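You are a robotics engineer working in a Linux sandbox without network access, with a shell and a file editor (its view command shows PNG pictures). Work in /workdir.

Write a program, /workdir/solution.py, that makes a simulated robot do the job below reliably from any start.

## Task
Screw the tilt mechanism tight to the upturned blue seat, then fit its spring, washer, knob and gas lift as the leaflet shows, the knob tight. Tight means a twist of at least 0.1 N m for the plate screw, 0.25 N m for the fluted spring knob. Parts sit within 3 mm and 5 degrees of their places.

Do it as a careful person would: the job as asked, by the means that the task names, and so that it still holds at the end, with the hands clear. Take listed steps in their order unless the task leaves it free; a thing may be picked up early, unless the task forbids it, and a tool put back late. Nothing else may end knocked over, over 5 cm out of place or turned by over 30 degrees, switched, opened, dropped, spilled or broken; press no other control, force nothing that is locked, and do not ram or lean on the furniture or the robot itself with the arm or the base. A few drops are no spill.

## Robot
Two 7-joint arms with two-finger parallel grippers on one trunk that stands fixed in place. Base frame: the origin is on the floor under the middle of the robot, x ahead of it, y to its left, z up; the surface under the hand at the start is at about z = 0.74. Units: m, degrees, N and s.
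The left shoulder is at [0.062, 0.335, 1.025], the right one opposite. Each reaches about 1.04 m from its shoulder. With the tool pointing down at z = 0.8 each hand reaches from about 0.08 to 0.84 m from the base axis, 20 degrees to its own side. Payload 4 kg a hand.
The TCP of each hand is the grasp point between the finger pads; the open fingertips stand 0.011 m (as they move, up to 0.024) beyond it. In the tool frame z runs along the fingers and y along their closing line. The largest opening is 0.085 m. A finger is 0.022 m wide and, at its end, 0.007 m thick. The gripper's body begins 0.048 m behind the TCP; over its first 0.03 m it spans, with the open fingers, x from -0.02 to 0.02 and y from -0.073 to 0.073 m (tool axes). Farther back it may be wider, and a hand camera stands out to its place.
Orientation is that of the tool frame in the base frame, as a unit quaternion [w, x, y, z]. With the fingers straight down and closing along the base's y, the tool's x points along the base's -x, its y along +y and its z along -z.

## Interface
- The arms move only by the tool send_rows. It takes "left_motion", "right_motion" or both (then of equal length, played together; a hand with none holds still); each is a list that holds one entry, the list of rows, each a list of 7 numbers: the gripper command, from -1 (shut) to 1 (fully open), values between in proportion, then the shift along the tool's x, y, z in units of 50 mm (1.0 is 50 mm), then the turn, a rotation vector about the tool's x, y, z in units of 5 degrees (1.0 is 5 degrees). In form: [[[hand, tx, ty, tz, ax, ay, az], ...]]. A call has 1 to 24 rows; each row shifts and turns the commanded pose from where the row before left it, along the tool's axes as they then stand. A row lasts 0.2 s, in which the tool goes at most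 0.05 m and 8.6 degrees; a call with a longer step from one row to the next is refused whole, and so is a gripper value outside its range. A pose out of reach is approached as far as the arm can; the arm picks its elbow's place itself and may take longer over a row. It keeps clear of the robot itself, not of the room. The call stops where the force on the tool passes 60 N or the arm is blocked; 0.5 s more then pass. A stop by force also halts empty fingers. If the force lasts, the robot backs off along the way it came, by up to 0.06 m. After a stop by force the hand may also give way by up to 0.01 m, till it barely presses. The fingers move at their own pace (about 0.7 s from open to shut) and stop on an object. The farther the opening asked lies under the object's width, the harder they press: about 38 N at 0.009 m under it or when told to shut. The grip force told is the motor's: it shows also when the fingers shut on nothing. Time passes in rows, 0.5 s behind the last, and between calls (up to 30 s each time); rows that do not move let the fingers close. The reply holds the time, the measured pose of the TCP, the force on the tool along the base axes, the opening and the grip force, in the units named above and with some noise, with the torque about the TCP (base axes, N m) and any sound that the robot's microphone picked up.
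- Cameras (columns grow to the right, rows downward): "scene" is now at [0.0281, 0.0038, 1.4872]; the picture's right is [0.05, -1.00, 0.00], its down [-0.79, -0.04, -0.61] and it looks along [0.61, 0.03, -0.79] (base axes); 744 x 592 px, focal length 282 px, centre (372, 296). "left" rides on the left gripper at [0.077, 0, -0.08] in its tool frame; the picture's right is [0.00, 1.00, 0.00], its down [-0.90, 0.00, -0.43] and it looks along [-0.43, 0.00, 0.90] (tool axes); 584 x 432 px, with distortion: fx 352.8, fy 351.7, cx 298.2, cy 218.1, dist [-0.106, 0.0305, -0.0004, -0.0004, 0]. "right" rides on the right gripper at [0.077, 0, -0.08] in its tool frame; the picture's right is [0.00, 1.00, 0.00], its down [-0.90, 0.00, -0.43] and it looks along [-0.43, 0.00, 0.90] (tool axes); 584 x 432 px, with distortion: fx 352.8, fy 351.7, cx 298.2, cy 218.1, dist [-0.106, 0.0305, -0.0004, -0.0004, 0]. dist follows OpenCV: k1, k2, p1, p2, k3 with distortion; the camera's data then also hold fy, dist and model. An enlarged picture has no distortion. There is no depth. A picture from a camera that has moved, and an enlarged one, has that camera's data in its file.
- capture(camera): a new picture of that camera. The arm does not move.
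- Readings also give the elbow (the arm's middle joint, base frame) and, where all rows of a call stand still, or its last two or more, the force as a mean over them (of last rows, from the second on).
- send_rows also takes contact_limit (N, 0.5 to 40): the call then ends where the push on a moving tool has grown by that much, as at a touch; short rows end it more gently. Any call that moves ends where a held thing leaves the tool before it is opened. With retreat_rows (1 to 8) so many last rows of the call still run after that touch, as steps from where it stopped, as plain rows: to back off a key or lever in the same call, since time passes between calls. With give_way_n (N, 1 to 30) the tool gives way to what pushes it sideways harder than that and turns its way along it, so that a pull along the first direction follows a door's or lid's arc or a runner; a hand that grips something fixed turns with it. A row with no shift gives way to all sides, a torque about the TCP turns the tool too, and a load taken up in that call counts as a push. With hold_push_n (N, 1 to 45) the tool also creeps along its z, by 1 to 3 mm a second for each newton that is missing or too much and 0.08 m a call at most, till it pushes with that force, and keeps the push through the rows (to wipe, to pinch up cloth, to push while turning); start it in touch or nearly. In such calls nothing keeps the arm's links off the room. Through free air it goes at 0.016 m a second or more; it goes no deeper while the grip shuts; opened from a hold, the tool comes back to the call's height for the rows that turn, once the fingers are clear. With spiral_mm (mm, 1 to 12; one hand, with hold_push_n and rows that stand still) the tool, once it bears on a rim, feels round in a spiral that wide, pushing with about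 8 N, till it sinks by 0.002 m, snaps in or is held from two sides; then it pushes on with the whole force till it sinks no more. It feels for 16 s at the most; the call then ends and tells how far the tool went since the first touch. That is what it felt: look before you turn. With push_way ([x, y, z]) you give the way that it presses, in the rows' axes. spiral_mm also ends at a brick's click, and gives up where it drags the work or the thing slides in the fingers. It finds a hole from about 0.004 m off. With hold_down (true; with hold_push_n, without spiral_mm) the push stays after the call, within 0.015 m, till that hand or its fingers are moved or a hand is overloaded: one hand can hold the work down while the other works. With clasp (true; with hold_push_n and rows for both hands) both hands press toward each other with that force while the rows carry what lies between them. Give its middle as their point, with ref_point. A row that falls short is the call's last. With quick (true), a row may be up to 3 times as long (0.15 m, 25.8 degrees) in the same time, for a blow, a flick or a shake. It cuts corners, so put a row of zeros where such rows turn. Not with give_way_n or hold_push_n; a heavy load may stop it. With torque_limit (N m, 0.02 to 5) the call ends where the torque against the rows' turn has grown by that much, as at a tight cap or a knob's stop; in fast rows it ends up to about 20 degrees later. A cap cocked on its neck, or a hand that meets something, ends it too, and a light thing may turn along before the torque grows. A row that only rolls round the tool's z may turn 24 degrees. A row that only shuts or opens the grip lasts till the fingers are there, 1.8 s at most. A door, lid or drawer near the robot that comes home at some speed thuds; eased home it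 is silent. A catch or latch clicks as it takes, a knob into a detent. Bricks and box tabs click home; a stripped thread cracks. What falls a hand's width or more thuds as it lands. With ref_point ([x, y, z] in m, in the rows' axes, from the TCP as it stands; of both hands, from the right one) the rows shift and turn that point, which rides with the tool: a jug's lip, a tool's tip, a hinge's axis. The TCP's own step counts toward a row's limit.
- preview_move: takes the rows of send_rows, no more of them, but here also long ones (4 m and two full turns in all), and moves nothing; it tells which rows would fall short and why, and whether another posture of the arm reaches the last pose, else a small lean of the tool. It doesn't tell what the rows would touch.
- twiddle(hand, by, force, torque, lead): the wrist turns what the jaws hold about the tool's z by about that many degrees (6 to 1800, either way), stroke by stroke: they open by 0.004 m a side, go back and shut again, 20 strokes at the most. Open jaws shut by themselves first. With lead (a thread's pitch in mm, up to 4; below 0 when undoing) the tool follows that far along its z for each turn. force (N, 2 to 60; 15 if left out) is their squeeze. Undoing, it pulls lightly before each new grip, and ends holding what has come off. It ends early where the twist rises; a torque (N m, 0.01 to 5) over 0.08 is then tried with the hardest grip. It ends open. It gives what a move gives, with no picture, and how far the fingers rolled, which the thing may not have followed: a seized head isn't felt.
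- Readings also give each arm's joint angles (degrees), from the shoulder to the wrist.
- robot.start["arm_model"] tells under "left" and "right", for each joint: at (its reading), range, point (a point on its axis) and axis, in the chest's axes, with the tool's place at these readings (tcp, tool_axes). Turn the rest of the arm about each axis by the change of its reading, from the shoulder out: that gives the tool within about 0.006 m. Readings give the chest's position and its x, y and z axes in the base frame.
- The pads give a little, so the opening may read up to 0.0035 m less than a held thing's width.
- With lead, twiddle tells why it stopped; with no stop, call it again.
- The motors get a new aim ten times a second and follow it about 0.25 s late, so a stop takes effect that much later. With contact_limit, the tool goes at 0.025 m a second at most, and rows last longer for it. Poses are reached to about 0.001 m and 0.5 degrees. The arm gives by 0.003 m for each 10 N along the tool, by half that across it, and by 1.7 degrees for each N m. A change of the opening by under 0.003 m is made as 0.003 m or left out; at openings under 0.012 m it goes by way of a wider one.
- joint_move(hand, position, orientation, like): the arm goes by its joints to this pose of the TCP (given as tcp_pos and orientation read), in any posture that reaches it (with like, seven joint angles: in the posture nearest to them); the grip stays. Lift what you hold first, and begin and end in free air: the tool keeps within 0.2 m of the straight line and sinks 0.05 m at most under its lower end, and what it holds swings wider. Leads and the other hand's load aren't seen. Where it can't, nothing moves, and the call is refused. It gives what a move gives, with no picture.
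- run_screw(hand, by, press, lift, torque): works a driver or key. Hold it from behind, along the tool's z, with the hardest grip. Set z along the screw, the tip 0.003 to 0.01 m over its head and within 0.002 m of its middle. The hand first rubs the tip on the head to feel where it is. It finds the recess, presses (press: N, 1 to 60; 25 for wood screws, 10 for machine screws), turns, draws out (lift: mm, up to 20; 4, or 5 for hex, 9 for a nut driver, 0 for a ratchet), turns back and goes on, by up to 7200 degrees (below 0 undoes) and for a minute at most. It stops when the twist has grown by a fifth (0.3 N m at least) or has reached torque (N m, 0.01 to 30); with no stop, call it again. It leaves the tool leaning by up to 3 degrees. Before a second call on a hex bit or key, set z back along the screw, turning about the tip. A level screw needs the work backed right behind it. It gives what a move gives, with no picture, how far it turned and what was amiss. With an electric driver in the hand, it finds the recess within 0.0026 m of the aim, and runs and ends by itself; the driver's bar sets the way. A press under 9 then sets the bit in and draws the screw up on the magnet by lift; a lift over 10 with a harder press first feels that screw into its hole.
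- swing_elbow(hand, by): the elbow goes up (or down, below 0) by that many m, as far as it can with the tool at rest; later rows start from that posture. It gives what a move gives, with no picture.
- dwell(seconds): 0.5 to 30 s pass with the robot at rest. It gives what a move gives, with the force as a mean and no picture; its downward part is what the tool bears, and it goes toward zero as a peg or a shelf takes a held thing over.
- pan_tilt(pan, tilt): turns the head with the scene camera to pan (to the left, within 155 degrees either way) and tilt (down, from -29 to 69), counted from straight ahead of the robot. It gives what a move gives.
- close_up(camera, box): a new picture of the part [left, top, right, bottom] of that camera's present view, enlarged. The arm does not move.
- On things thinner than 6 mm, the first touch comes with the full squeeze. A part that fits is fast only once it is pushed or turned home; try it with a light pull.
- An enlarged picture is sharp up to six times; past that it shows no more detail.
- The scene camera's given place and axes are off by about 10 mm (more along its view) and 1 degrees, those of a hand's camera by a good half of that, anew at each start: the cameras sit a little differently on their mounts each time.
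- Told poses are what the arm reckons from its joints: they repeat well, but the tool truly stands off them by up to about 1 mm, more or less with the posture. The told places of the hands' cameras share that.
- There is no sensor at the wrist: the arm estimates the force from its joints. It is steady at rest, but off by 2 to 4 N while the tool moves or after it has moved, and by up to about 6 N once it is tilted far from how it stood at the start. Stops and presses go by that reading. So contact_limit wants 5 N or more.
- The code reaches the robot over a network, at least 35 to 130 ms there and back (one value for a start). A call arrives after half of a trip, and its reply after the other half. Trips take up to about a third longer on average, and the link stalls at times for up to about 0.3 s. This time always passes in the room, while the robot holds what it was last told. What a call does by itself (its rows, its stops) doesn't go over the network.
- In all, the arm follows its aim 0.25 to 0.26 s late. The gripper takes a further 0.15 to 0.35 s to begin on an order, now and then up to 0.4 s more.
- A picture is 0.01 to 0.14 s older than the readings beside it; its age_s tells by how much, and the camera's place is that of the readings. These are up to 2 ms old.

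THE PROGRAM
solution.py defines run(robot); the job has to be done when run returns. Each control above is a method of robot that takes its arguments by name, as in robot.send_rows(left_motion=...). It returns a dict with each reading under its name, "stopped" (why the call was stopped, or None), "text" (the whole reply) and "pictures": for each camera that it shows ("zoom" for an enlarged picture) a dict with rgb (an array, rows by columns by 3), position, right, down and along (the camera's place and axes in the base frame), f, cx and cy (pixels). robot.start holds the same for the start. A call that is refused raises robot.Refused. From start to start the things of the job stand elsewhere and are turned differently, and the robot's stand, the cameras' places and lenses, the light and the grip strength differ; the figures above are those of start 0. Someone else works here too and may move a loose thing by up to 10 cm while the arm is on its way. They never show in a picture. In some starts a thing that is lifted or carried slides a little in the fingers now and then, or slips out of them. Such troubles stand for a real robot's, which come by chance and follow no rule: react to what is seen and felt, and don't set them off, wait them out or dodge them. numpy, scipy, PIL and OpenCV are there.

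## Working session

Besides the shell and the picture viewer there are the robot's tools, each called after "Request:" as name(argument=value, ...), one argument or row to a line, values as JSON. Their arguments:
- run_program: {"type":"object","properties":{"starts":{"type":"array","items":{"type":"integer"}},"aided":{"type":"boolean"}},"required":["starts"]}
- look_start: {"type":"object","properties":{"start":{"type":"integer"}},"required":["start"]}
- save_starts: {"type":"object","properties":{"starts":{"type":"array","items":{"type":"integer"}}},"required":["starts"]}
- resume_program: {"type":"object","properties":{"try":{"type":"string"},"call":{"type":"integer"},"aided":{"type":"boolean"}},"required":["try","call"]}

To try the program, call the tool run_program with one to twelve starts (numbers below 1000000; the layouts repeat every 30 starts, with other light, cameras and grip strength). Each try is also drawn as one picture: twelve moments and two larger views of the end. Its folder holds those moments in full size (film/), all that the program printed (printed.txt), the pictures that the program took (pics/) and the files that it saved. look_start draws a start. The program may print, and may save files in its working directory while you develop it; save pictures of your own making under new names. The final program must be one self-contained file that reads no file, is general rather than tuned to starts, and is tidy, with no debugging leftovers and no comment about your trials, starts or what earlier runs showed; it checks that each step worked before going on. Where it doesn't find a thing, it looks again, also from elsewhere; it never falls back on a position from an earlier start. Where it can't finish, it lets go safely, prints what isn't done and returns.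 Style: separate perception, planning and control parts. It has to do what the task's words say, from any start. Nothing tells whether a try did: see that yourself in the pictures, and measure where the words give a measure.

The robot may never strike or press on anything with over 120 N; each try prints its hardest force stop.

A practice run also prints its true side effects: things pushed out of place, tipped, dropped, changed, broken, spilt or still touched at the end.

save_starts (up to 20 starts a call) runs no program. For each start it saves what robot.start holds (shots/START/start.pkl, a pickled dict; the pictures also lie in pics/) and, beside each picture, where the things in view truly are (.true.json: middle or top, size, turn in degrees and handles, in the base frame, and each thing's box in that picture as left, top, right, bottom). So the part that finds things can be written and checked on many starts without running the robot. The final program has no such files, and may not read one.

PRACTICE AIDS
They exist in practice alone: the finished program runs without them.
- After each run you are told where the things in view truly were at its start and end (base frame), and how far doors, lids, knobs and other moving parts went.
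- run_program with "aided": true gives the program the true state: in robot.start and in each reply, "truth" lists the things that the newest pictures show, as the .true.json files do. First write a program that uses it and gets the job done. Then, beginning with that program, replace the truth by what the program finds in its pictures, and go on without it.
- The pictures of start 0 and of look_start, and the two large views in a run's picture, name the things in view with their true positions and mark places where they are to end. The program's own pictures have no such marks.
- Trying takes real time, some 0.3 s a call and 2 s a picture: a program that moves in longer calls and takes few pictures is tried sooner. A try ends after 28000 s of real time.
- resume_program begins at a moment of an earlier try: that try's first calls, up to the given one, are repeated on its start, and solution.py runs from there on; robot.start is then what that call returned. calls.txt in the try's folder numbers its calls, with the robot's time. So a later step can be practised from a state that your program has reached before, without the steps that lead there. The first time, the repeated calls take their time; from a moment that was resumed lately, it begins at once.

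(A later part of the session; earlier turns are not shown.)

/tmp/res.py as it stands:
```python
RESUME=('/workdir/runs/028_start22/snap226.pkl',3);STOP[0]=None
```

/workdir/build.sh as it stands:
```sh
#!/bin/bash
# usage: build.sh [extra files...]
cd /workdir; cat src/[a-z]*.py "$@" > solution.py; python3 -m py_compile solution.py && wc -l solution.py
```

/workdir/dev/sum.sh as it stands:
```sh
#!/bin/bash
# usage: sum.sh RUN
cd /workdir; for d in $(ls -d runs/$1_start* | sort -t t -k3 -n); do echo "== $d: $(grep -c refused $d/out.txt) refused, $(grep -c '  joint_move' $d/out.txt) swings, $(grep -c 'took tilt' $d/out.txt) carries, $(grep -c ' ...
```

```bash
cd /workdir; cat src/c1_kin.py src/c2_world.py src/c3_grips.py
```

```text
# ======================================================================================
# Planning
# ======================================================================================

JOINT_FREEDOM = np.array([1, 1, 0.15, 1, 1, 1, 1])


class Kinematics:
    """The joint model of one arm; every method works on a batch of postures (radians)."""

    def __init__(self, model, chest):
        self.points = chest(model["point"])
        self.axes = unit(np.array(model["axis"]) @ chest.R.T)
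        self.home = np.radians(model["at"])
        self.low, self.high = np.radians(model["range"]).T
        self.tool = chest @ Pose(model["tcp"], spin(rotvec(np.array(model["tool_axes"]).T)))
        self.shoulder = self.points[1]
        self.hand_length = norm(self.tool.p - self.points[5])
        self.skew = np.cross(np.eye(3)[None], self.axes[:, None])

    def stretch(self, pose):
        """How far the wrist is from the shoulder with the tool at the pose."""
        return norm(pose.p - self.hand_length * pose.axis - self.shoulder)

    def forward(self, q):
        """Tool positions, tool axes, Jacobians and joint positions."""
        R = np.tile(np.eye(3), (len(q), 1, 1))
        t = np.zeros((len(q), 3))
        joints, axes = [], []
        for point, axis, K, a in zip(self.points, self.axes, self.skew, (q - self.home).T):
            joints.append(R @ point + t)
            axes.append(R @ axis)
            a = a[:, None, None]
            R = R @ (np.eye(3) + np.sin(a) * K + (1 - np.cos(a)) * (K @ K))
            t = joints[-1] - R @ point
        p = R @ self.tool.p + t
        joints, axes = np.stack(joints, 1), np.stack(axes, 1)
        jacobian = np.concatenate([np.cross(axes, p[:, None] - joints), axes], 2)
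        return p, R @ self.tool.R, jacobian.transpose(0, 2, 1), joints

    def step(self, q, p, R, damping=1e-4, freedom=1.0):
        """One least-motion step toward the poses; also the error that stood before it."""
        now_p, now_R, J, _ = self.forward(q)
        error = np.concatenate([p - now_p, rotvec(R @ now_R.transpose(0, 2, 1))], 1)
        Jt = (J * freedom).transpose(0, 2, 1)
        dq = (Jt @ np.linalg.solve(J @ Jt + damping * np.eye(6), error[..., None]))[..., 0]
        dq /= np.maximum(1.0, np.abs(dq).max(1) / 0.5)[:, None]
        return q + dq, norm(error)

    def postures(self, pose, count=48):
        """Postures within the joints' ranges that put the tool at the pose."""
        rng = np.random.default_rng(0)
        q = rng.uniform(self.low, self.high, (count, 7))
        q[:, 0] *= 0.5
        q[:, 1] = rng.uniform(0.0, 1.1, count)
        q[:, 2] *= 0.45
        for _ in range(30):
            q, error = self.step(q, pose.p, pose.R[None], 1e-3)
            q = wrap(q, 2 * np.pi)
            q[:, 3] = np.clip(q[:, 3], self.low[3], self.high[3] + 0.1)
        return q[(error < 2e-3) & (self.margin(q) > 0)]

    def margin(self, q):
        """Degrees left to the nearest end of a joint's range, a straight elbow being one."""
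        room = np.degrees(np.minimum(q - self.low, self.high - q))
        room[:, 3] = np.minimum(room[:, 3], (np.degrees(q[:, 3]) - 6) / 1.5)
        return room.min(1)

    def comfort(self, q):
        """The margin, lessened where the elbow hangs low or swings in toward the trunk."""
        elbow = self.forward(q)[3][:, 3] - self.shoulder
        inward = -elbow[:, 1] * np.sign(self.shoulder[1])
        trunk = np.hypot(np.maximum(0.335 - inward, 0), np.maximum(elbow[:, 0], 0))
        return np.minimum.reduce([self.margin(q), (elbow[:, 2] - 0.08) * 150,
                                  (trunk - 0.17) * 200, (elbow[:, 0] + 0.2) * 150])

    def follow(self, q, poses):
        """Postures after straight moves through the poses, and the least comfort on the way."""
        least = self.comfort(q)
        for a, b in zip(poses, poses[1:]):
            distance, degrees = a.gap(b)
            count = int(max(distance / 0.03, degrees / 6)) + 1
            for share in np.arange(1, count + 1) / count:
                pose = a.toward(b, share)
                before = q
                for _ in range(3):
                    q, error = self.step(q, pose.p, pose.R[None], freedom=JOINT_FREEDOM)
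                whirl = np.degrees(np.abs(q - before).max(1))
                least = np.minimum.reduce([least, self.comfort(q), 50 - whirl,
                                           np.where(error < 2e-3, 90, -90)])
        return q, least



class World:
    """The things that have been found, and what stands round them."""

    def __init__(self):
        self.things = []
        self.fixtures = {"table": block(250, 1400, -1200, 1200, 0, TABLE / MM)}

    def add(self, kind, pose):
        self.things.append(Thing(kind, pose))
        return self.things[-1]

    def surround(self, thing):
        self.fixtures[thing.kind.name] = moved(SURROUNDINGS[thing.kind], thing.pose)

    def all(self, kind):
        return [thing for thing in self.things if thing.kind is kind]

    def obstacles(self, *ignored):
        return joined(*self.fixtures.values(), *(t.shape for t in self.things if t not in ignored))

    def screens(self, decoys=True):
        """What is known and might be mistaken for a small part."""
        parts = [moved(DECOYS, thing.pose) for thing in self.all(MECHANISM) if decoys]
        parts += [thing.shape for thing in self.things if (thing.sure or thing.fitted)
                  and (thing.kind in LOOSE_PARTS or decoys and thing.kind in HOLDERS)]
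        return grown(joined(*parts), 1.5 * MM if decoys else 0.5 * MM)

    def shift_work(self, change):
        """Moves the seat and all that is fitted to it."""
        for thing in self.things:
            if thing.fitted:
                thing.pose = change @ thing.pose

    def ground(self, points):
        """The height of whatever a small thing would rest on."""
        firm = (SEAT, MECHANISM, PARTS_BOARD)
        return height_at(self.obstacles(*(t for t in self.things if t.kind not in firm)), points)

    def free_spots(self, thing, count=3):
        """Level places round the parts board with nothing near them, the roomiest first."""
        board = self.all(PARTS_BOARD)[0].pose
        spots = board(grid(np.array([0.015, -0.07, 0]), 0.075, 0.15, 0.015).reshape(-1, 3))
        spots[:, 2] = self.ground(spots)
        rim = spots[:, None] + np.array(circle(thing.kind.radius + 0.02, 0, 12))
        spots = spots[np.ptp(self.ground(rim), axis=1) < MM]
        space = sum(np.minimum(distance(self.obstacles(thing), spots + height * UP), height)
                    for height in (0.03, 0.06, 0.1))
        chosen = []
        for spot in spots[np.argsort(0.05 * norm(spots - board.p) - space)]:
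            if len(chosen) < count and all(norm(spot - other) > 0.05 for other in chosen):
                chosen.append(spot)
        return chosen


@functools.cache
def hand_cloud(opening):
    """Points on the hand in the tool frame, each with the gap that it should keep."""
    pads, links = finger_shapes(opening)
    parts = [(pads, 4, 0.0), (links, 8, 2.0), (HAND_BODY[1:2], 25, 10.0),
             (np.delete(HAND_BODY, 1, 0), 14, 6.0)]
    return np.vstack([np.insert(skin(shape, spacing * MM), 3, gap * MM, 1)
                      for shape, spacing, gap in parts])


def laden_cloud(opening, kind=None, held=None):
    """The hand's points together with those of what it holds."""
    cloud = hand_cloud(round(opening, 3))
    return cloud if kind is None else np.vstack([cloud, np.insert(held(kind.skin), 3, 0, 1)])


def room(obstacles, cloud, pose):
    """The gap that a cloud has to spare at the pose, up to 30 mm."""
    points = pose(cloud[:, :3])
    extent = np.einsum("nij,nj->ni", np.abs(obstacles[:, 3:12].reshape(-1, 3, 3)),
                       obstacles[:, 12:15]) + 0.04
    near = ((obstacles[:, :3] + extent > points.min(0))
            & (obstacles[:, :3] - extent < points.max(0))).all(1)
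    return min(float((distance(obstacles[near], points) - cloud[:, 3]).min()), 0.03)


def in_sight(camera, points):
    """Whether the points lie well within a hand camera's picture."""
    local = camera.inverse()(points)
    return (np.abs(local[:, :2]) < local[:, 2:] * [0.68, 0.5]).all()


def between(poses, spacing, degrees):
    """Poses along straight moves through the given ones, those included."""
    yield poses[0]
    for a, b in zip(poses, poses[1:]):
        count = int((np.array(a.gap(b)) / (spacing, degrees)).max()) + 1
        yield from (a.toward(b, (k + 1) / count) for k in range(count))


def twist(a, b):
    """The turn about the vertical that brings the axes of a nearest to those of b."""
    change = b.R @ a.R.T
    return bearing([change[0, 0] + change[1, 1], change[1, 0] - change[0, 1]])


def straightened(tool):
    """The same tool pose with the fingers straight down."""
    return Pose(tool.p, tool_axes(twist(Pose(R=tool_axes(0, 0)), tool), 0))


def sweep(points, a, b, degrees):
    """Poses along the points that go from a's axes to b's by that turn about the vertical."""
    lengths = np.r_[0, np.cumsum(norm(np.diff(points, axis=0)) + 1e-6)]
    corners = lengths / lengths[-1]
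    shares = np.unique(np.r_[corners, np.linspace(0, 1, int(abs(degrees) / 40) + 2)].round(4))
    unturned = Pose(b.p, turn(UP, -degrees) @ b.R)
    return [Pose([np.interp(share, corners, coordinate) for coordinate in np.transpose(points)],
                 turn(UP, share * degrees) @ a.toward(unturned, share).R) for share in shares]


def routes(obstacles, cloud, start, goal):
    """Ways from start to goal that rise, cross as low as is clear and come down."""
    short = twist(start, goal)
    turns = [short] + [short - 360 * np.sign(short)] * int(abs(short) > 60)
    near = norm(start.p - goal.p) < 0.07 and abs(short) < 20
    heights = min(start.p[2], goal.p[2]) + np.arange(0, 0.45, 0.02)
    for degrees, clearance in itertools.product(turns, [0.004] if near else [0.022, 0.009]):
        for z, back in itertools.product(heights, (None, 0.0, 0.035)):
            points = [level(pose.p, max(pose.p[2], z)) for pose in (start, goal)]
            if back is not None:
                x = min(start.p[0], goal.p[0]) - back
                points[1:1] = [np.array([x, *point[1:]]) for point in points]
            crossing = sweep(points, start, goal, degrees)
            if all(room(obstacles, cloud, pose) >= clearance for pose in between(crossing, 0.02, 8)):
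                yield crossing + [goal]
                break


class Reach:
    """What one arm can do."""

    ENOUGH = 7.0

    def __init__(self, kinematics):
        self.kinematics = kinematics

    def strain(self, pose):
        """Nought where the arm reaches easily, 1 at the ends of its range."""
        stretch = self.kinematics.stretch(pose)
        return max((stretch - 0.62) / 0.1, (0.36 - stretch) / 0.1, 0.0)

    def follows(self, posture, poses):
        return self.kinematics.follow(posture, poses)[1][0] > self.ENOUGH

    def postures_for(self, poses, near=None):
        """Unlike postures at the first pose from which the arm can go through all, best first."""
        if max(self.strain(pose) for pose in poses) > 1:
            return []
        postures = self.kinematics.postures(poses[0])
        postures = postures[self.kinematics.comfort(postures) > self.ENOUGH]
        if len(postures) == 0:
            return []
        comfort = self.kinematics.follow(postures, poses)[1]
        change = 0 if near is None else np.degrees(np.abs(postures - near).max(1))
        wrist_flipped = postures[:, 5] < 0
        chosen = []
        for k in np.argsort(change / 40 + 12 * wrist_flipped - np.minimum(comfort, 25)):
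            if comfort[k] > self.ENOUGH and all(np.abs(postures[k] - q).max() > 1 for q in chosen):
                chosen.append(postures[k])
        return chosen[:4]

    def attains(self, pose, rise):
        """Whether the arm can come from high up to over the pose, and down to it."""
        return bool(self.postures_for([self.transit(pose), pose.shifted(rise * UP), pose]))

    def toward(self, point):
        return bearing(point - self.kinematics.shoulder)

    def transit(self, pose, height=1.11):
        """The same axes high over everything, where the arm may change its posture."""
        wrist = self.kinematics.shoulder + 0.42 * heading(self.toward(pose.p))
        return Pose(level(wrist + self.kinematics.hand_length * pose.axis, height), pose.R)

    def halts(self, tool, posture):
        """Poses at the tool's height, each with a posture, by way of which the arm may swing."""
        for axes, degrees in itertools.product((straightened(tool).R, tool.R), (0, 90, -90, 180)):
            pose = self.transit(Pose(tool.p, turn(UP, degrees) @ axes), max(tool.p[2], 1.11))
            yield from ((pose, other) for other in self.postures_for([pose], posture)[:1])

    def glimpses(self, obstacles, cloud, mount, carried, points, tool):
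        """Two tool poses near the given one from which the points are seen past what is carried."""
        away = -unit(level(tool.R @ mount.p, 0))
        options = itertools.product((0, 0.015, 0.03, 0.045, 0.06, -0.02, -0.04, -0.06),
                                    (0, 0.015, 0.03, 0.05),
                                    ((20, -20), (12, -12), (35, 5), (-35, -5), (32, -32),
                                     (46, -46), (75, 42), (-75, -42)))
        for back, up, sides in sorted(options, key=lambda o: abs(o[0]) + 1.2 * o[1]
                                      + MM * norm(np.subtract(o[2], (20, -20)))):
            poses = [tool.shifted(back * away + up * UP + side * MM * tool.R[:, 1]) for side in sides]
            if all(in_sight(pose @ mount, points) and self.strain(pose) < 1
                   and room(obstacles, cloud, pose) > 0.003
                   and not hidden(joined(obstacles, moved(carried, pose)), points, pose(mount.p)).any()
                   for pose in poses):
                return poses
        return []

    def stands(self, obstacles, screens, cloud, mount, point, size, least, offsets, pitches):
        """Tool poses from which the camera sees the point, at offsets (sideways, back) in m."""
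        options = itertools.product(enumerate(pitches), (0, 30, -30, 60, -60, 100, -100, 180),
                                    (0.0, 0.03, 0.06, 0.1))
        for (_, pitch), yaw, more in sorted(
                options, key=lambda o: o[0][0] * 0.6 + abs(o[1]) / 50 + o[2] / 0.035):
            yaw += self.toward(point) + 180 * (pitches[0] < 0)
            axes = tool_axes(yaw, pitch)
            middle = Pose(point - axes @ mount(UP * (least + more)), axes)
            poses = [middle.shifted(side * axes[:, 1] + back * heading(yaw)) for side, back in offsets]
            eyes = [(pose @ mount).p for pose in poses]
            if (max(self.strain(pose) for pose in poses) < 1
                    and all(room(obstacles, cloud, pose) > 0.012 for pose in between(poses, 0.03, 9))
                    and not any(hidden(screens, point[None] + size * unit(eye - point), eye)[0]
                                for eye in eyes)
                    and self.postures_for(poses)):
                return poses
        raise Failure("there is no place to look from")


# ---- Grips, and how to take a round thing from one pose to another ----

class Grip:
    """A way to hold a thing: the tool's pose in its frame, and the point that the pads pinch."""

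    def __init__(self, pivot, axes, inset, width, aside=0.0, play=10.0, cost=0.0):
        self.pivot, self.cost = np.array(pivot, float) * MM, cost
        self.width, self.opening = width * MM, min((width + play) * MM, WIDEST)
        pinch = np.array([aside * MM, 0, pad_rear(self.width) + PAD_LENGTH - inset * MM])
        self.tool = Pose(self.pivot - axes @ pinch, axes)


MECHANISM_GRIPS = [Grip([0, -15, 13], tool_axes(-90, pitch), 4.5, 58, play=18, cost=pitch / 60)
                   for pitch in (12, 19, 26)]
DRIVER_GRIP = Grip([0, 0, 132], tool_axes(0, 45), 16, 42, play=28)
LIFT_GRIP = Grip([0, 0, 131], tool_axes(0, 45), 12, 49, play=30)


@functools.cache
def fitting_grips(kind):
    """Grips that leave the foot free to go into a hole or over the stud."""
    pitches = [0] + [sign * pitch for pitch in (15, 27, 35, 41, 47, 53) for sign in (1, -1)]
    if kind is SCREW:
        return [Grip([0, 0, 21.6], tool_axes(0, pitch), 3.0, 11, aside, play, cost + 0.1 * bool(aside))
                for pitch in pitches if pitch >= -15
                for aside in (0, 7.5, -7.5) for play, cost in ((10, 0), (5, 0.5))]
    height, inset = {SPRING: (31, 10), WASHER: (3.5, 2.6), KNOB: (30, 11)}[kind]
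    return [Grip([0, 0, height], tool_axes(0, pitch), inset, kind.width / MM, aside, 14, abs(aside) / 20)
            for pitch in pitches for aside in ((0, 7, -7) if kind is WASHER else (0,))]


@functools.cache
def loose_grips(kind):
    """Grips that serve to lay a thing down somewhere else."""
    pitches = [sign * pitch for pitch in (45, 60, 75, 90, 110, 135, 160) for sign in (1, -1)]
    if kind is not SCREW:
        return [Grip(kind.middle / MM + (kind is KNOB) * 8 * UP, tool_axes(0, pitch),
                     2.6 if kind is WASHER else 8, kind.width / MM, 0, 14) for pitch in pitches]
    sideways = [Grip([0, 0, height], turn(X, skew) @ tool_axes(0, pitch), inset, width, aside, play,
                     cost + abs(skew) / 15)
                for height, inset, width in ((21.6, 3.2, 11), (10, 2.2, 6)) for pitch in pitches
                for aside in (0, 7.5, -7.5) for play, cost in ((10, 0), (5, 0.5))
                for skew in ((0, 20, -20) if abs(pitch) in (75, 90) else (0,))]
    lengthwise = [Grip([0, 0, 12], turn(X, roll) @ tool_axes(yaw + skew, 0), 3.4, 24.5, aside, 7,
                       1.5 + abs(skew) / 15 + abs(aside) / 10)
                  for roll in (81, 100, 62) for yaw in (0, 180) for skew in (0, 16, -16)
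                  for aside in (0, 6, -6, 8.5, -8.5)]
    return lengthwise + [grip for grip in sideways if room(
        kind.shape, laden_cloud(grip.opening), grip.tool) > MM and (grip.width > 0.01 or room(
            kind.shape, laden_cloud(grip.width + 3 * MM), grip.tool) > 0)]


def turned_round(pose, step=15):
    """A round thing's pose at all turns about its axis, starting with its y level."""
    side = np.cross(UP, pose.axis) if 3 < pose.tilt < 177 else np.cross(pose.axis, X)
    side = unit(side)
    axes = np.column_stack([np.cross(side, pose.axis), side, pose.axis])
    return [Pose(pose.p, axes @ turn(UP, a)) for a in range(0, 360, step)]


def alike(thing):
    """The poses that a round thing may be taken to have; some are the same either way up."""
    poses = [thing.pose]
    if thing.kind in (SPRING, WASHER):
        poses.append(thing.pose.turned(turn(thing.pose.R[:, 0], 180), thing.middle))
    return poses


def hand_poses(reach, obstacles, grip, poses, count):
    """The best few (cost, tool pose) for a grip on a thing at any of the poses."""
    axes = np.array([pose.R for pose in poses]) @ grip.tool.R
    leans, rolls = np.degrees([np.arccos(np.clip(-axes[:, 2, 2], -1, 1)),
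                               np.arcsin(np.clip(np.abs(axes[:, 2, 1]), 0, 1))])
    options = []
    for k in np.flatnonzero((leans < 63) & (rolls < 35)):
        tool = poses[k] @ grip.tool
        strain = reach.strain(tool)
        if strain < 1:
            options.append((grip.cost / 2 + (leans[k] / 45) ** 2 + (rolls[k] / 15) ** 2 + strain ** 2,
                            tool))
    cloud, found = laden_cloud(grip.opening), []
    for cost, tool in sorted(options, key=lambda option: option[0]):
        spare = room(obstacles, cloud, tool.shifted(1.2 * MM * UP))
        if spare > 0 and all(room(obstacles, cloud, tool.shifted(z * UP)) > 0 for z in (0.012, 0.035)):
            found.append((cost + 1.5 / (1 + spare / MM), tool))
            if len(found) == count:
                break
    return found


Transfer = collections.namedtuple("Transfer", "cost side thing grip take leave")


def plan_transfer(reaches, world, things, grips, goals, rise, limit=np.inf):
    """The cheapest way to take one of the things to one of the goals, or None.

    rise is how far over the goal the thing has to arrive. Grips that have failed cost more.
    """
    leaves, options = {}, []
    for (side, reach), thing in itertools.product(reaches.items(), things):
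        obstacles = world.obstacles(thing)
        poses = [pose for start in alike(thing) for pose in turned_round(start)]
        for grip in grips:
            takes = hand_poses(reach, obstacles, grip, poses, 4)
            if takes and (side, grip) not in leaves:
                leaves[side, grip] = hand_poses(reach, obstacles, grip, goals, 6)
            doubt = 0.4 * len(thing.failed) + 1.5 * thing.failed.count(grip)
            options += [Transfer(doubt + first + second + abs(twist(take, leave)) / 300,
                                 side, thing, grip, take, leave)
                        for first, take in takes for second, leave in leaves[side, grip]]
    attains = functools.cache(lambda side, pose, rise: reaches[side].attains(pose, rise))
    for option in sorted(options, key=lambda option: option.cost):
        if (option.cost < limit and attains(option.side, option.take, 0.035)
                and attains(option.side, option.leave, rise)):
            return option
    return None


def resting_poses(reach, world, thing):
    """Poses at free spots from which a thing is easily taken up again."""
    kind, poses = thing.kind, []
    tilt = 90 if kind is not SCREW else np.clip(thing.pose.tilt - 55, 81, None)
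    for spot in world.free_spots(thing):
        if kind is not SCREW and thing.pose.tilt < 120:
            poses += turned_round(Pose(spot))
            continue
        for yaw in (0, 35, -35):
            pose = leaning(kind, spot, turn(UP, reach.toward(spot) + 180 + yaw) @ turn(Y, tilt) @ UP)
            poses += turned_round(pose.shifted((spot[2] + MM - pose(kind.skin)[:, 2].min()) * UP))
    return poses


def plan_fitting(reaches, world, things, goal, rise):
    """The next move toward having one of the things at the goal, and whether it ends there.

    A thing that cannot go there directly is first laid down where it can be taken better.
    """
    kind = things[0].kind
    direct = plan_transfer(reaches, world, things, fitting_grips(kind), turned_round(goal), rise)
    if direct and direct.cost < 4.5 + direct.thing.moves:
        return direct, True
    plans = [plan_transfer(reaches, world, [thing], loose_grips(kind) + fitting_grips(kind),
                           resting_poses(reaches["right"], world, thing), 0.012)
             for thing in things if thing.moves <= min(other.moves for other in things) + 1]
    if any(plans):
        return min(filter(None, plans), key=lambda plan: plan.cost + plan.thing.moves), False
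    if direct:
        return direct, True
    raise Failure(f"no way was found to take the {kind.name}")


def plan_turn(reach, obstacles, grip, poses, rise, wishes=()):
    """The easiest tool pose for a grip on a thing at any of the poses that meets most wishes."""
    best = None
    for _, tool in hand_poses(reach, obstacles, grip, poses, 14):
        if reach.attains(tool, rise):
            met = [bool(wish(tool)) for wish in wishes]
            if all(met):
                return tool
            if best is None or met > best[0]:
                best = met, tool
    if best is None:
        raise Failure("the place is out of reach")
    return best[1]


def plan_stroke(reaches, obstacles, knob):
    """The arm, the grip and the tool poses of a long clockwise stroke round the knob's axis."""
    for pitch, span in ((0, 150), (-12, 120), (-20, 120), (12, 90), (-28, 90), (20, 60), (-36, 60)):
        grip = Grip([0, 0, 30], tool_axes(0, pitch), 11, 53, play=15)
        strokes = [(side, [Pose(knob, turn(UP, first - a)) @ grip.tool for a in range(0, span + 1, 30)])
                   for side in reaches for first in range(0, 360, 20)]
        strokes.sort(key=lambda stroke: max(map(reaches[stroke[0]].strain, stroke[1])))
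        for side, poses in strokes:
            if (max(map(reaches[side].strain, poses)) < 0.9
                    and all(room(obstacles, laden_cloud(grip.opening), pose) > 0 for pose in poses)
                    and reaches[side].postures_for([poses[0].shifted(0.04 * UP), *poses])):
                return side, grip, poses
    raise Failure("the knob is out of reach")
```

```bash
cd /workdir; cat dev/hook.py; cat dev/res.sh; cat dev/sub.py; dev/sum.sh 039 12
```

```text
# ---------------- dev hook ----------------
import pickle,time,traceback,sys,os,builtins
np.set_printoptions(precision=4,suppress=True,linewidth=200);cv2.setNumThreads(1)
TRACE=open('trace.txt','w');OUT=open('out.txt','w');NV=[0];LINK=[None];JOB=[None];TR={}
def P(*a): builtins.print('%d'%getattr(LINK[0],'n',0),*a,file=OUT,flush=True)
def print(*a):
    P('##',*a,'t=%d'%LINK[0].readings['time_s'])
    if str(a[0]).startswith('Done'): snap(a[0])
    else:
        builtins.print(*a);MIS[0]+=1
        if MIS[0]>=MIS[1]: JOB[0].stand_clear=lambda:None;raise SystemExit_()
class SystemExit_(Exception): pass
MIS=[0,9]
def mm(v): return '['+' '.join('%.1f'%x for x in np.ravel(v)*1000)+']'
def extra(o):
    return [l[:160] for l in o['text'].split('\n') if l.strip() and not l.startswith(('time_s','left_','right_','chest','head pan','left joints','right joints'))]
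_call=Link.call
def call(s,control,**k):
    LINK[0]=s;s.n=getattr(s,'n',0)+1
    try: o=_call(s,control,**k)
    except Failure as e: P('  refused',str(e)[:60],'like' in k and (np.round(s.readings[k['hand']+'_joint angles']).astype(int),np.round(k['like']).astype(int)));raise
    if 'left_tcp_pos' in o:
        h=k.get('hand') or ('left' if 'left_motion' in k else 'right')
        builtins.print(s.n,'%.1f'%o['time_s'],control,h[0],len(k.get(h+'_motion',[[]])[0]),{a:b for a,b in k.items() if not a.endswith('motion') and a not in('like','orientation','position','hand','push_way')} or '',mm(o[h+'_tcp_pos']),'F',o[h+'_contact_force'],'T',o[h+'_wrist_torque'],'op',mm(o[h+'_opening']),str(o['stopped'] or '')[:40],file=TRACE,flush=True)
    if o.get('truth'):
        s.truth=o['truth']
    if control=='preview_move':
        if 'would fall short' in str(o): P('  preview',str(o['text'])[:150].replace('\n',' '))
    elif control not in('close_up','capture'):
        e=[x for x in extra(o) if 'heard' in x or 'stop' not in x.lower()[:12]]
        if control=='joint_move': P('  joint_move',k['hand'],np.round(o[k['hand']+'_joint angles']).astype(int))
        if (o['stopped'] and not 'contact_limit' in k) or any('heard' in x for x in e) or (o['stopped'] and 'left the' in o['stopped']): P('  ',control,str(o['stopped'])[:150],[x for x in e if 'heard' in x])
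    return o
Link.call=call
NAMES={'seat':'blue task seat','tilt mechanism':'small tilt mechanism','parts board':'knob board','electric driver':'electric cross screwdriver','gas lift':'short gas lift','screw':'plate screw','spring':'tilt spring','washer':'spring washer','knob':'fluted spring knob'}
def true(name): return [t for t in getattr(LINK[0],'truth',None) or [] if t['name']==NAMES.get(name,name)]
def vs(kind,pose):
    c=pose(kind.middle+(0.04*X if kind is MECHANISM else 0));T=true(kind.name)
    if not T: return 'no truth'
    t=min(T,key=lambda t:norm(c-t['centre']));return 'err %s tilt %.0f/%s'%(mm(c-t['centre']),pose.tilt,t.get('tilt'))
def keep(view,tag,**k):
    NV[0]+=1;s=LINK[0];view.name=NV[0]
    pickle.dump(dict(png=cv2.imencode('.png',view.rgb.astype(np.uint8))[1],f=view.f,cx=view.centre[0]+.5,cy=view.centre[1]+.5,p=view.pose.p,R=view.pose.R,tag=tag,n=s.n,truth=getattr(s,'truth',None),
      readings={a:b for a,b in s.readings.items() if a not in('pictures','truth','text','arm_model')},**k),open(f'v{NV[0]:03d}.pkl','wb'))
    return view
_look=Arm.look
def look(s,point=None,half=0.05):
    f=sys._getframe(1)
    while f.f_code.co_name in('_shoot','<listcomp>','survey','wrapped'): f=f.f_back
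    return keep(_look(s,point,half),s.side[0]+' '+f.f_code.co_name,mount=(s.mount.p,s.mount.R),point=point)
Arm.look=look
def spy(owner,name,after=None,before=None):
    f=owner[name] if isinstance(owner,dict) else getattr(owner,name)
    def wrapped(*a,**k):
        if before: before(*a,**k)
        r=f(*a,**k)
        if after: after(r,*a,**k)
        return r
    if isinstance(owner,dict): owner[name]=wrapped
    else: setattr(owner,name,wrapped)
G=globals();FITS=[]
def vn(views): return 'v%d-%d'%(views[0].name,views[-1].name)
def fit(views,outline,pose,guess=None):
    for v in views: FITS.append((v.name,placed(outline(pose.inverse()(v.eye)),pose)[:,:3].astype(np.float32),guess and (guess.p,guess.R),(pose.p,pose.R)))
    pickle.dump(FITS,open('fits.pkl','wb'))
def pitch_of(t): return round(np.degrees(np.arcsin(-t.R[2,0])))
spy(G,'find_mount',lambda r,*a:P('mount',mm(r[0].p-MOUNT.p),'%.2f'%r[1]))
spy(G,'find_level',lambda r,V,k,g,h,y,o=None,**kw:(fit(V,o or k.outline,r[0],g),P('level',k.name,vn(V),mm(r[0].p),'%.1f'%r[0].yaw,'q %.2f'%r[1],vs(k,r[0]))))
spy(G,'find_round',lambda r,V,k,m,*a:(fit(V,k.outline,r[0],Pose(m)),P('round',k.name,vn(V),mm(r[0](k.middle)),'from',mm(m-r[0](k.middle)),'q %.2f'%r[1],vs(k,r[0]))))
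spy(G,'find_near',lambda r,V,o,p,*a:P(' near: no views') if not V else (fit(V,o,r[0],p),P(' near',sys._getframe(2).f_code.co_name,vn(V),mm(r[0].p-p.p),'q %.2f'%r[1])))
spy(G,'find_held',lambda r,v,k,p,pv:(fit([v],k.outline,r[0],p),P(' held',k.name,vn([v]),'foot',mm(r[0].p-p.p),'turn %.1f'%angle(r[0].axis,p.axis),'q %.2f'%r[1],vs(k,r[0]))))
spy(G,'plan_fitting',lambda r,*a:P('plan',r[0].side,r[0].thing.kind.name,mm(r[0].thing.middle),'final' if r[1] else 'rest','cost %.1f'%r[0].cost,pitch_of(r[0].take),pitch_of(r[0].leave),'w',mm(r[0].grip.width)))
spy(Worker,'take',lambda r,s,t,g,tool:P(' took',t.kind.name,'op',mm(s.arm.opening),'off',mm(s.arm.pose.p-tool.p),'F',s.arm.force))
LOW={}
spy(Worker,'lower',lambda r,s,z,*a:LOW.update(n=LOW['n']+1) if 'n' in LOW else P('  lower to',mm(z),'foot',mm(s.foot),'F',s.arm.force))
spy(Worker,'insert',lambda r,s,m,d,e,h,*a:P('  insert',r,'taps',TAPS.pop('n',0),TAPS.pop('z',''),'foot-mouth',mm(s.foot-m)),lambda s,m,*a:TAPS.update(n=0,z='',m=m,w=s))
TAPS={}
spy(Arm,'feel',lambda r,s,o,l=6,v=0:TAPS.update(n=TAPS['n']+1,z=TAPS['z']+' %.1f'%((TAPS['w'].foot-TAPS['m'])[2]*1000)) if 'n' in TAPS and v==0.004 else 0)
spy(Job,'measure',lambda r,s,t,*o:P('measure',t.kind.name,'v%d'%NV[0],mm(t.pose.p),'%.2f'%t.pose.yaw,vs(t.kind,t.pose)))
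spy(Job,'screw_height',lambda r,s,V,i:P('screw',i,r[0] and mm(r[0]),'askew',mm(r[1])))
spy(G,'find_flat',lambda r,V,g,o,f=None:(fit(V,o,r[0],g),P(' flat',vn(V),mm(r[0].p-g.p),'%.2f'%(r[0].yaw-g.yaw),'q %.2f'%r[1])))
spy(G,'find_weave',lambda r,b,s,V,m:P(' weave',r and (mm(r.p-s.p),'miss',mm(((r.inverse()@m)(HOLES)-HOLES)[:,:2]))))
spy(Worker,'set_down',lambda r,s,*a:P('  set down, lowerings',LOW.pop('n',0)),lambda *a:LOW.update(n=0))
spy(Job,'proud',lambda r,s,t,f:P('inspect',t.kind.name,mm(r),vs(t.kind,t.pose)))
spy(Worker,'drive',lambda r,s,h:P('  drive',r,'seat',[(t['centre'],t['yaw']) for t in true('seat')]))
spy(Worker,'set_upright',lambda r,s,*a:P('  set upright'))
SI=open('sight.txt','w')
def _si(r,V,k,*a):
    if k in LOOSE_PARTS:
        for p,sc in r:
            T=true(k.name);builtins.print(k.name,vn(V),'%.3f'%sc,'%.0f'%(1e3*min([norm((p(k.middle)-t['centre'])[:2]) for t in T],default=1)),mm(p.p),file=SI,flush=True)
spy(G,'likely_poses',_si)
spy(Worker,'wind',lambda r,s,*a:P('  wind',r))
spy(Job,'__init__',lambda r,s,robot:(JOB.__setitem__(0,s),LINK.__setitem__(0,s.link)))
def snap(tag):
    j=JOB[0];K={k.name:k for k in G.values() if isinstance(k,Kind)};I=j.world.things.index
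    pickle.dump(dict(n=j.link.n,things=[(t.kind.name,t.pose.p,t.pose.R,t.sure,t.fitted,t.moves) for t in j.world.things],fixtures=j.world.fixtures,screws={i:I(t) for i,t in j.screws.items()},
        arms={s:(w.arm.mount.p,w.arm.mount.R,w.parked,w.arm.asked) for s,w in j.workers.items()},left=LEFT[0]),open('snap%d.pkl'%j.link.n,'wb'))
LEFT=[None];RESUME=None
_steps=Job.steps
def steps(j):
    S=_steps(j)
    if RESUME:
        d=pickle.load(open(RESUME[0],'rb'));K={k.name:k for k in G.values() if isinstance(k,Kind)}
        for n,p,R,a,b,c in d['things']: t=j.world.add(K[n],Pose(p,R));t.sure,t.fitted,t.moves=a,b or (n=='tilt mechanism' and RESUME[1]>1),c
        j.seat,j.mechanism,j.lift,j.board,j.driver=j.world.things[:5];j.world.fixtures=d['fixtures'];j.screws={i:j.world.things[k] for i,k in d['screws'].items()}
        for s,(p,R,pk,ask) in d['arms'].items(): w=j.workers[s];w.arm.mount=Pose(p,R);w.parked=pk;w.arm.asked=ask
        S=S[RESUME[1]:];j.link.n=d['n']
    return S[:STOP[0]]
STOP=[None];Job.steps=steps
_run=run
def run(robot):
    try: _run(robot)
    except SystemExit_: pass
    except Exception: P(traceback.format_exc());raise
#!/bin/bash
# usage: res.sh RUNDIRGLOB CALL STEP [STOP]
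cd /workdir; f=$(ls -d /workdir/runs/$1*/snap$2.pkl)
echo "RESUME=('$f',$3);STOP[0]=${4:-None}" > /tmp/res.py; ./build.sh dev/hook.py /tmp/res.py
def sub(f,a,b,n=1):
    f='/workdir/'+f
    s=open(f).read(); assert s.count(a)>=1,(f,a); open(f,'w').write(s.replace(a,b) if n==0 else s.replace(a,b,n))
def between(f,a,b,new):
    f='/workdir/'+f;s=open(f).read();i=s.index(a);j=s.index(b,i) if b else len(s);open(f,'w').write(s[:i]+new+s[j:])
== runs/039_start2: 0 refused, 16 swings, 2 carries, 8 false looks, drives TTTT, taps T1 T1 T1 F1 T1 T2 T2 T2 T2 F1 T1 
1079 ## Mishap: the gas lift has not gone home. t=1416
1116 ## Mishap: the gas lift was not found. t=1456
1140 ## Mishap: the gas lift was not found. t=1470
1165 ## Mishap: the gas lift was not found. t=1484
1189 ## Mishap: the gas lift was not found. t=1498
1189 ## Gave up: the gas lift was not found. Not done: fitting the gas lift. t=1498
1189 ## Gave up: the gas lift was not found. Not done: fitting the gas lift. t=1498
== runs/039_start3: 4 refused, 17 swings, 4 carries, 5 false looks, drives TTTT, taps T1 T1 T1 T1 T2 T2 T2 T2 T2 
1173 ## Done: fitting the gas lift. t=1634
== runs/039_start6: 0 refused, 9 swings, 7 carries, 22 false looks, drives FFFFFFFFFFFFFFFFFFFFFFFFFFF, taps T1 T1 T1 T1 T2 
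1183 ## Mishap: the driver does not tighten the screw. t=1344
1372 ## Mishap: the driver does not tighten the screw. t=1563
1568 ## Mishap: the driver does not tighten the screw. t=1800
1569 ## Gave up: the driver does not tighten the screw. Not done: screwing the mechanism tight; fitting the spring; fitting the wa
1582   insert True taps 2  -7.6 -62.7 foot-mouth [0.1 0.1 -62.7]
== runs/039_start10: 64 refused, 14 swings, 1 carries, 8 false looks, drives TTTT, taps T1 T1 T1 T1 T2 T1 T1 F1 T2 T2 
539 ## Mishap: the right arm finds no way. t=508
1085 ## Done: fitting the gas lift. t=1349
== runs/039_start11: 0 refused, 5 swings, 4 carries, 18 false looks, drives , taps T1 T1 T1 
802 ## Mishap: no way was found to take the screw. t=884
802 ## Mishap: no way was found to take the screw. t=884
802 ## Mishap: no way was found to take the screw. t=884
802 ## Mishap: no way was found to take the screw. t=884
802 ## Mishap: no way was found to take the screw. t=884
802 ## Mishap: no way was found to take the screw. t=884
802 ## Mishap: no way was found to take the screw. t=884
802 ## Mishap: no way was found to take the screw. t=884
802 ## Gave up: no way was found to take the screw. Not done: screwing the mechanism tight; fitting the spring; fitting the washer
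802 ## Gave up: no way was found to take the screw. Not done: screwing the mechanism tight; fitting 
== runs/039_start12: 1 refused, 16 swings, 3 carries, 6 false looks, drives TTTT, taps T1 T1 T1 T1 T2 T1 T2 T2 F1 T2 
1029 ## Done: fitting the gas lift. t=1407
== runs/039_start14: 132 refused, 15 swings, 3 carries, 4 false looks, drives TTFTT, taps T1 T1 T1 T1 T2 T1 T2 T2 T2 
446 ## Mishap: the right arm finds no way. t=443
587 ## Mishap: the right arm finds no way. t=552
1287 ## Done: fitting the gas lift. t=1664
== runs/039_start15: 1 refused, 16 swings, 2 carries, 17 false looks, drives FTTTT, taps T1 F1 T5 T1 T1 T6 F2 F14 F14 T4 T1 T2 T2 
1446 ## Done: fitting the gas lift. t=1971
== runs/039_start16: 108 refused, 22 swings, 1 carries, 114 false looks, drives T, taps T1 T1 T1 T1 T8 F1 F7 F7 F19 
450 ## Mishap: the right arm finds no way. t=428
542 ## Mishap: the right arm finds no way. t=478
859 ## Mishap: the right arm fell short by 4 mm. t=898
1351    send_rows stopped in row 3 (left hand): the held thing left the tool; the commanded pose is now the measured one []
1351 ## Mishap: the left arm was stopped: stopped in row 3 (left hand): the held thing left the tool; the commanded pose is now th
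1388    send_rows stopped in row 2 (right hand): the held thing left the tool; the commanded pose is now the measured one []
1388 ## Mishap: the right arm was stopped: stopped in row 2 (right hand): the held thing left the tool; the commanded pose is now 
2015 ## Mishap: the left arm fell short by 11 mm. t=2183
2023 ## While drawing back: the left arm fell short by 4 mm. t=2191
2062 ## Mishap: the screw is not where it was. t=2233
2515 ## Mishap: the screw does not go in. t=2734
2515 ## Mishap: the screw does not go in. t=2734
== runs/039_start18: 0 refused, 14 swings, 1 carries, 6 false looks, drives TTTT, taps F1 T3 F1 T5 F1 T6 T1 T2 T2 T2 F2 T2 T2 
1198 ## Done: fitting the gas lift. t=1658
== runs/039_start21: 115 refused, 10 swings, 2 carries, 0 false looks, drives TTTT, taps T1 T1 T1 T1 T3 T2 T2 T2 T2 
366 ## Mishap: the right arm finds no way. t=336
493 ## Mishap: the right arm finds no way. t=424
1385 ## Done: fitting the gas lift. t=1743
== runs/039_start28: 0 refused, 16 swings, 1 carries, 9 false looks, drives , taps T2 F1 F7 F7 T3 
632 ## Mishap: the screw was missed. t=753
695 ## Mishap: the right arm fell short by 4 mm. t=828
735 ## Mishap: the right arm fell short by 3 mm. t=878
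777 ## Mishap: the right arm was stopped: stopped in row 5 (right hand): the arm was blocked (hand on something outside); the comm
827 ## Mishap: the right arm fell short by 10 mm. t=1013
903 ## Mishap: the right arm fell short by 10 mm. t=1115
948 ## Mishap: the right arm fell short by 10 mm. t=1190
994 ## Mishap: the right arm fell short by 10 mm. t=1261
1009 ## Gave up: the right arm fell short by 10 mm. Not done: screwing the mechanism tight; fitting the spring; fitting the washer
1009 ## Gave up: the right arm fell short by 10 mm. Not done: screwing the mechanism tight; fitting 
```

```bash
cd /workdir; grep -n "screw [0-3]\|drive\|held elec\|insert\|## " runs/039_start6/out.txt | sed -n 1,60p | cut -c1-170
```

```text
6:56 level electric driver v7-8 [755.5 -177.9 746.0] -0.6 q 0.67 err [-0.5 0.1 -42.5] tilt 0/0
8:64 ## Done: finding the parts. t=74
55:420 ## Done: putting the mechanism on the seat. t=498
89:713 ## Done: finding the small parts. t=737
97:746   insert True taps 1  -7.8 foot-mouth [-0.1 0.0 -10.5]
100:756 screw 3 [-12.0] askew [0.6]
108:786   insert True taps 1  -8.2 foot-mouth [0.4 0.1 -8.2]
111:800 screw 0 [-17.2] askew [0.3]
125:869   insert True taps 1  -6.8 foot-mouth [-0.5 0.6 -9.0]
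128:880 screw 1 [-12.0] askew [0.6]
141:948   insert True taps 1  -8.6 foot-mouth [0.1 0.0 -8.6]
144:960 screw 2 [-12.1] askew [0.4]
145:971 level electric driver v175-176 [754.9 -178.1 746.0] -1.4 q 0.65 err [-1.1 -0.1 -42.5] tilt 0/0
147:984  took electric driver op [43.5] off [-0.1 -0.2 0.1] F [-0.9  0.3  0.6]
150:993 screw 0 [-18.4] askew [0.8]
151:994  held electric driver v180-180 foot [0.2 0.7 0.2] turn 0.2 q 0.54 err [-1.5 -1.9 -42.0] tilt 0/1
152:1007   drive False seat [([0.648, 0.105, 0.767], -90.0)]
155:1015 screw 0 [-16.8] askew [1.1]
156:1016  held electric driver v183-183 foot [0.4 -0.1 0.3] turn 0.2 q 0.58 err [-1.5 -1.7 -41.5] tilt 0/0
157:1030   drive False seat [([0.648, 0.105, 0.767], -90.0)]
160:1038 screw 0 [-16.9] askew [1.3]
161:1039  held electric driver v186-186 foot [0.4 0.4 0.3] turn 0.2 q 0.54 err [-2.5 -2.6 -41.9] tilt 0/0
162:1053   drive False seat [([0.648, 0.105, 0.767], -90.0)]
165:1061 screw 0 [-16.9] askew [1.3]
166:1062  held electric driver v189-189 foot [0.1 -0.7 0.1] turn 0.3 q 0.57 err [-2.6 -1.8 -42.4] tilt 0/0
167:1075   drive False seat [([0.648, 0.105, 0.767], -90.0)]
170:1083 screw 0 [-17.1] askew [0.4]
171:1084  held electric driver v192-192 foot [-0.1 -0.0 0.2] turn 0.1 q 0.56 err [-2.3 -2.0 -43.2] tilt 0/0
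172:1098   drive False seat [([0.648, 0.105, 0.767], -90.0)]
175:1106 screw 0 [-16.9] askew [0.8]
176:1107  held electric driver v195-195 foot [0.3 0.2 0.2] turn 0.1 q 0.58 err [-1.8 -1.4 -43.2] tilt 0/0
177:1119   drive False seat [([0.648, 0.105, 0.767], -90.0)]
180:1127 screw 0 [-16.9] askew [1.0]
181:1128  held electric driver v198-198 foot [0.7 1.6 2.8] turn 0.7 q 0.56 err [-1.8 -1.6 -39.6] tilt 1/0
182:1141   drive False seat [([0.648, 0.105, 0.767], -90.0)]
185:1149 screw 0 [-16.9] askew [0.9]
186:1150  held electric driver v201-201 foot [-0.2 0.3 -0.1] turn 0.2 q 0.63 err [-2.8 -1.6 -40.2] tilt 1/0
187:1163   drive False seat [([0.648, 0.105, 0.767], -90.0)]
190:1170 screw 0 [-16.8] askew [1.0]
191:1171  held electric driver v204-204 foot [2.1 1.2 -0.1] turn 1.0 q 0.57 err [-2.5 -0.6 -40.8] tilt 2/0
192:1183   drive False seat [([0.648, 0.105, 0.767], -90.0)]
193:1183 ## Mishap: the driver does not tighten the screw. t=1344
196:1191 screw 0 [-16.8] askew [1.1]
197:1192  held electric driver v207-207 foot [-2.3 -0.7 -0.7] turn 1.0 q 0.63 err [-2.9 -1.9 -40.9] tilt 1/1
198:1205   drive False seat [([0.648, 0.105, 0.767], -90.0)]
201:1213 screw 0 [-17.1] askew [0.8]
202:1214  held electric driver v210-210 foot [0.8 0.3 -0.2] turn 0.4 q 0.63 err [-2.7 -1.4 -40.9] tilt 1/1
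203:1227   drive False seat [([0.648, 0.105, 0.767], -90.0)]
206:1235 screw 0 [-16.8] askew [1.2]
207:1236  held electric driver v213-213 foot [-1.1 -0.6 -0.1] turn 0.5 q 0.65 err [-3.1 -2.2 -41.3] tilt 1/0
208:1249   drive False seat [([0.648, 0.105, 0.767], -90.0)]
211:1257 screw 0 [-16.9] askew [0.8]
212:1258  held electric driver v216-216 foot [0.8 0.5 0.1] turn 0.4 q 0.63 err [-1.2 -1.6 -41.3] tilt 1/1
213:1271   drive False seat [([0.648, 0.105, 0.767], -90.0)]
216:1279 screw 0 [-17.0] askew [0.9]
217:1280  held electric driver v219-219 foot [-1.0 -0.1 -0.1] turn 0.4 q 0.61 err [-2.6 -2.0 -40.9] tilt 1/1
218:1291   drive False seat [([0.648, 0.105, 0.767], -90.0)]
221:1299 screw 0 [-17.0] askew [0.3]
222:1300  held electric driver v222-222 foot [-0.1 -0.5 -0.1] turn 0.2 q 0.64 err [-3.3 -2.1 -41.1] tilt 1/1
223:1313   drive False seat [([0.648, 0.105, 0.767], -90.0)]
```

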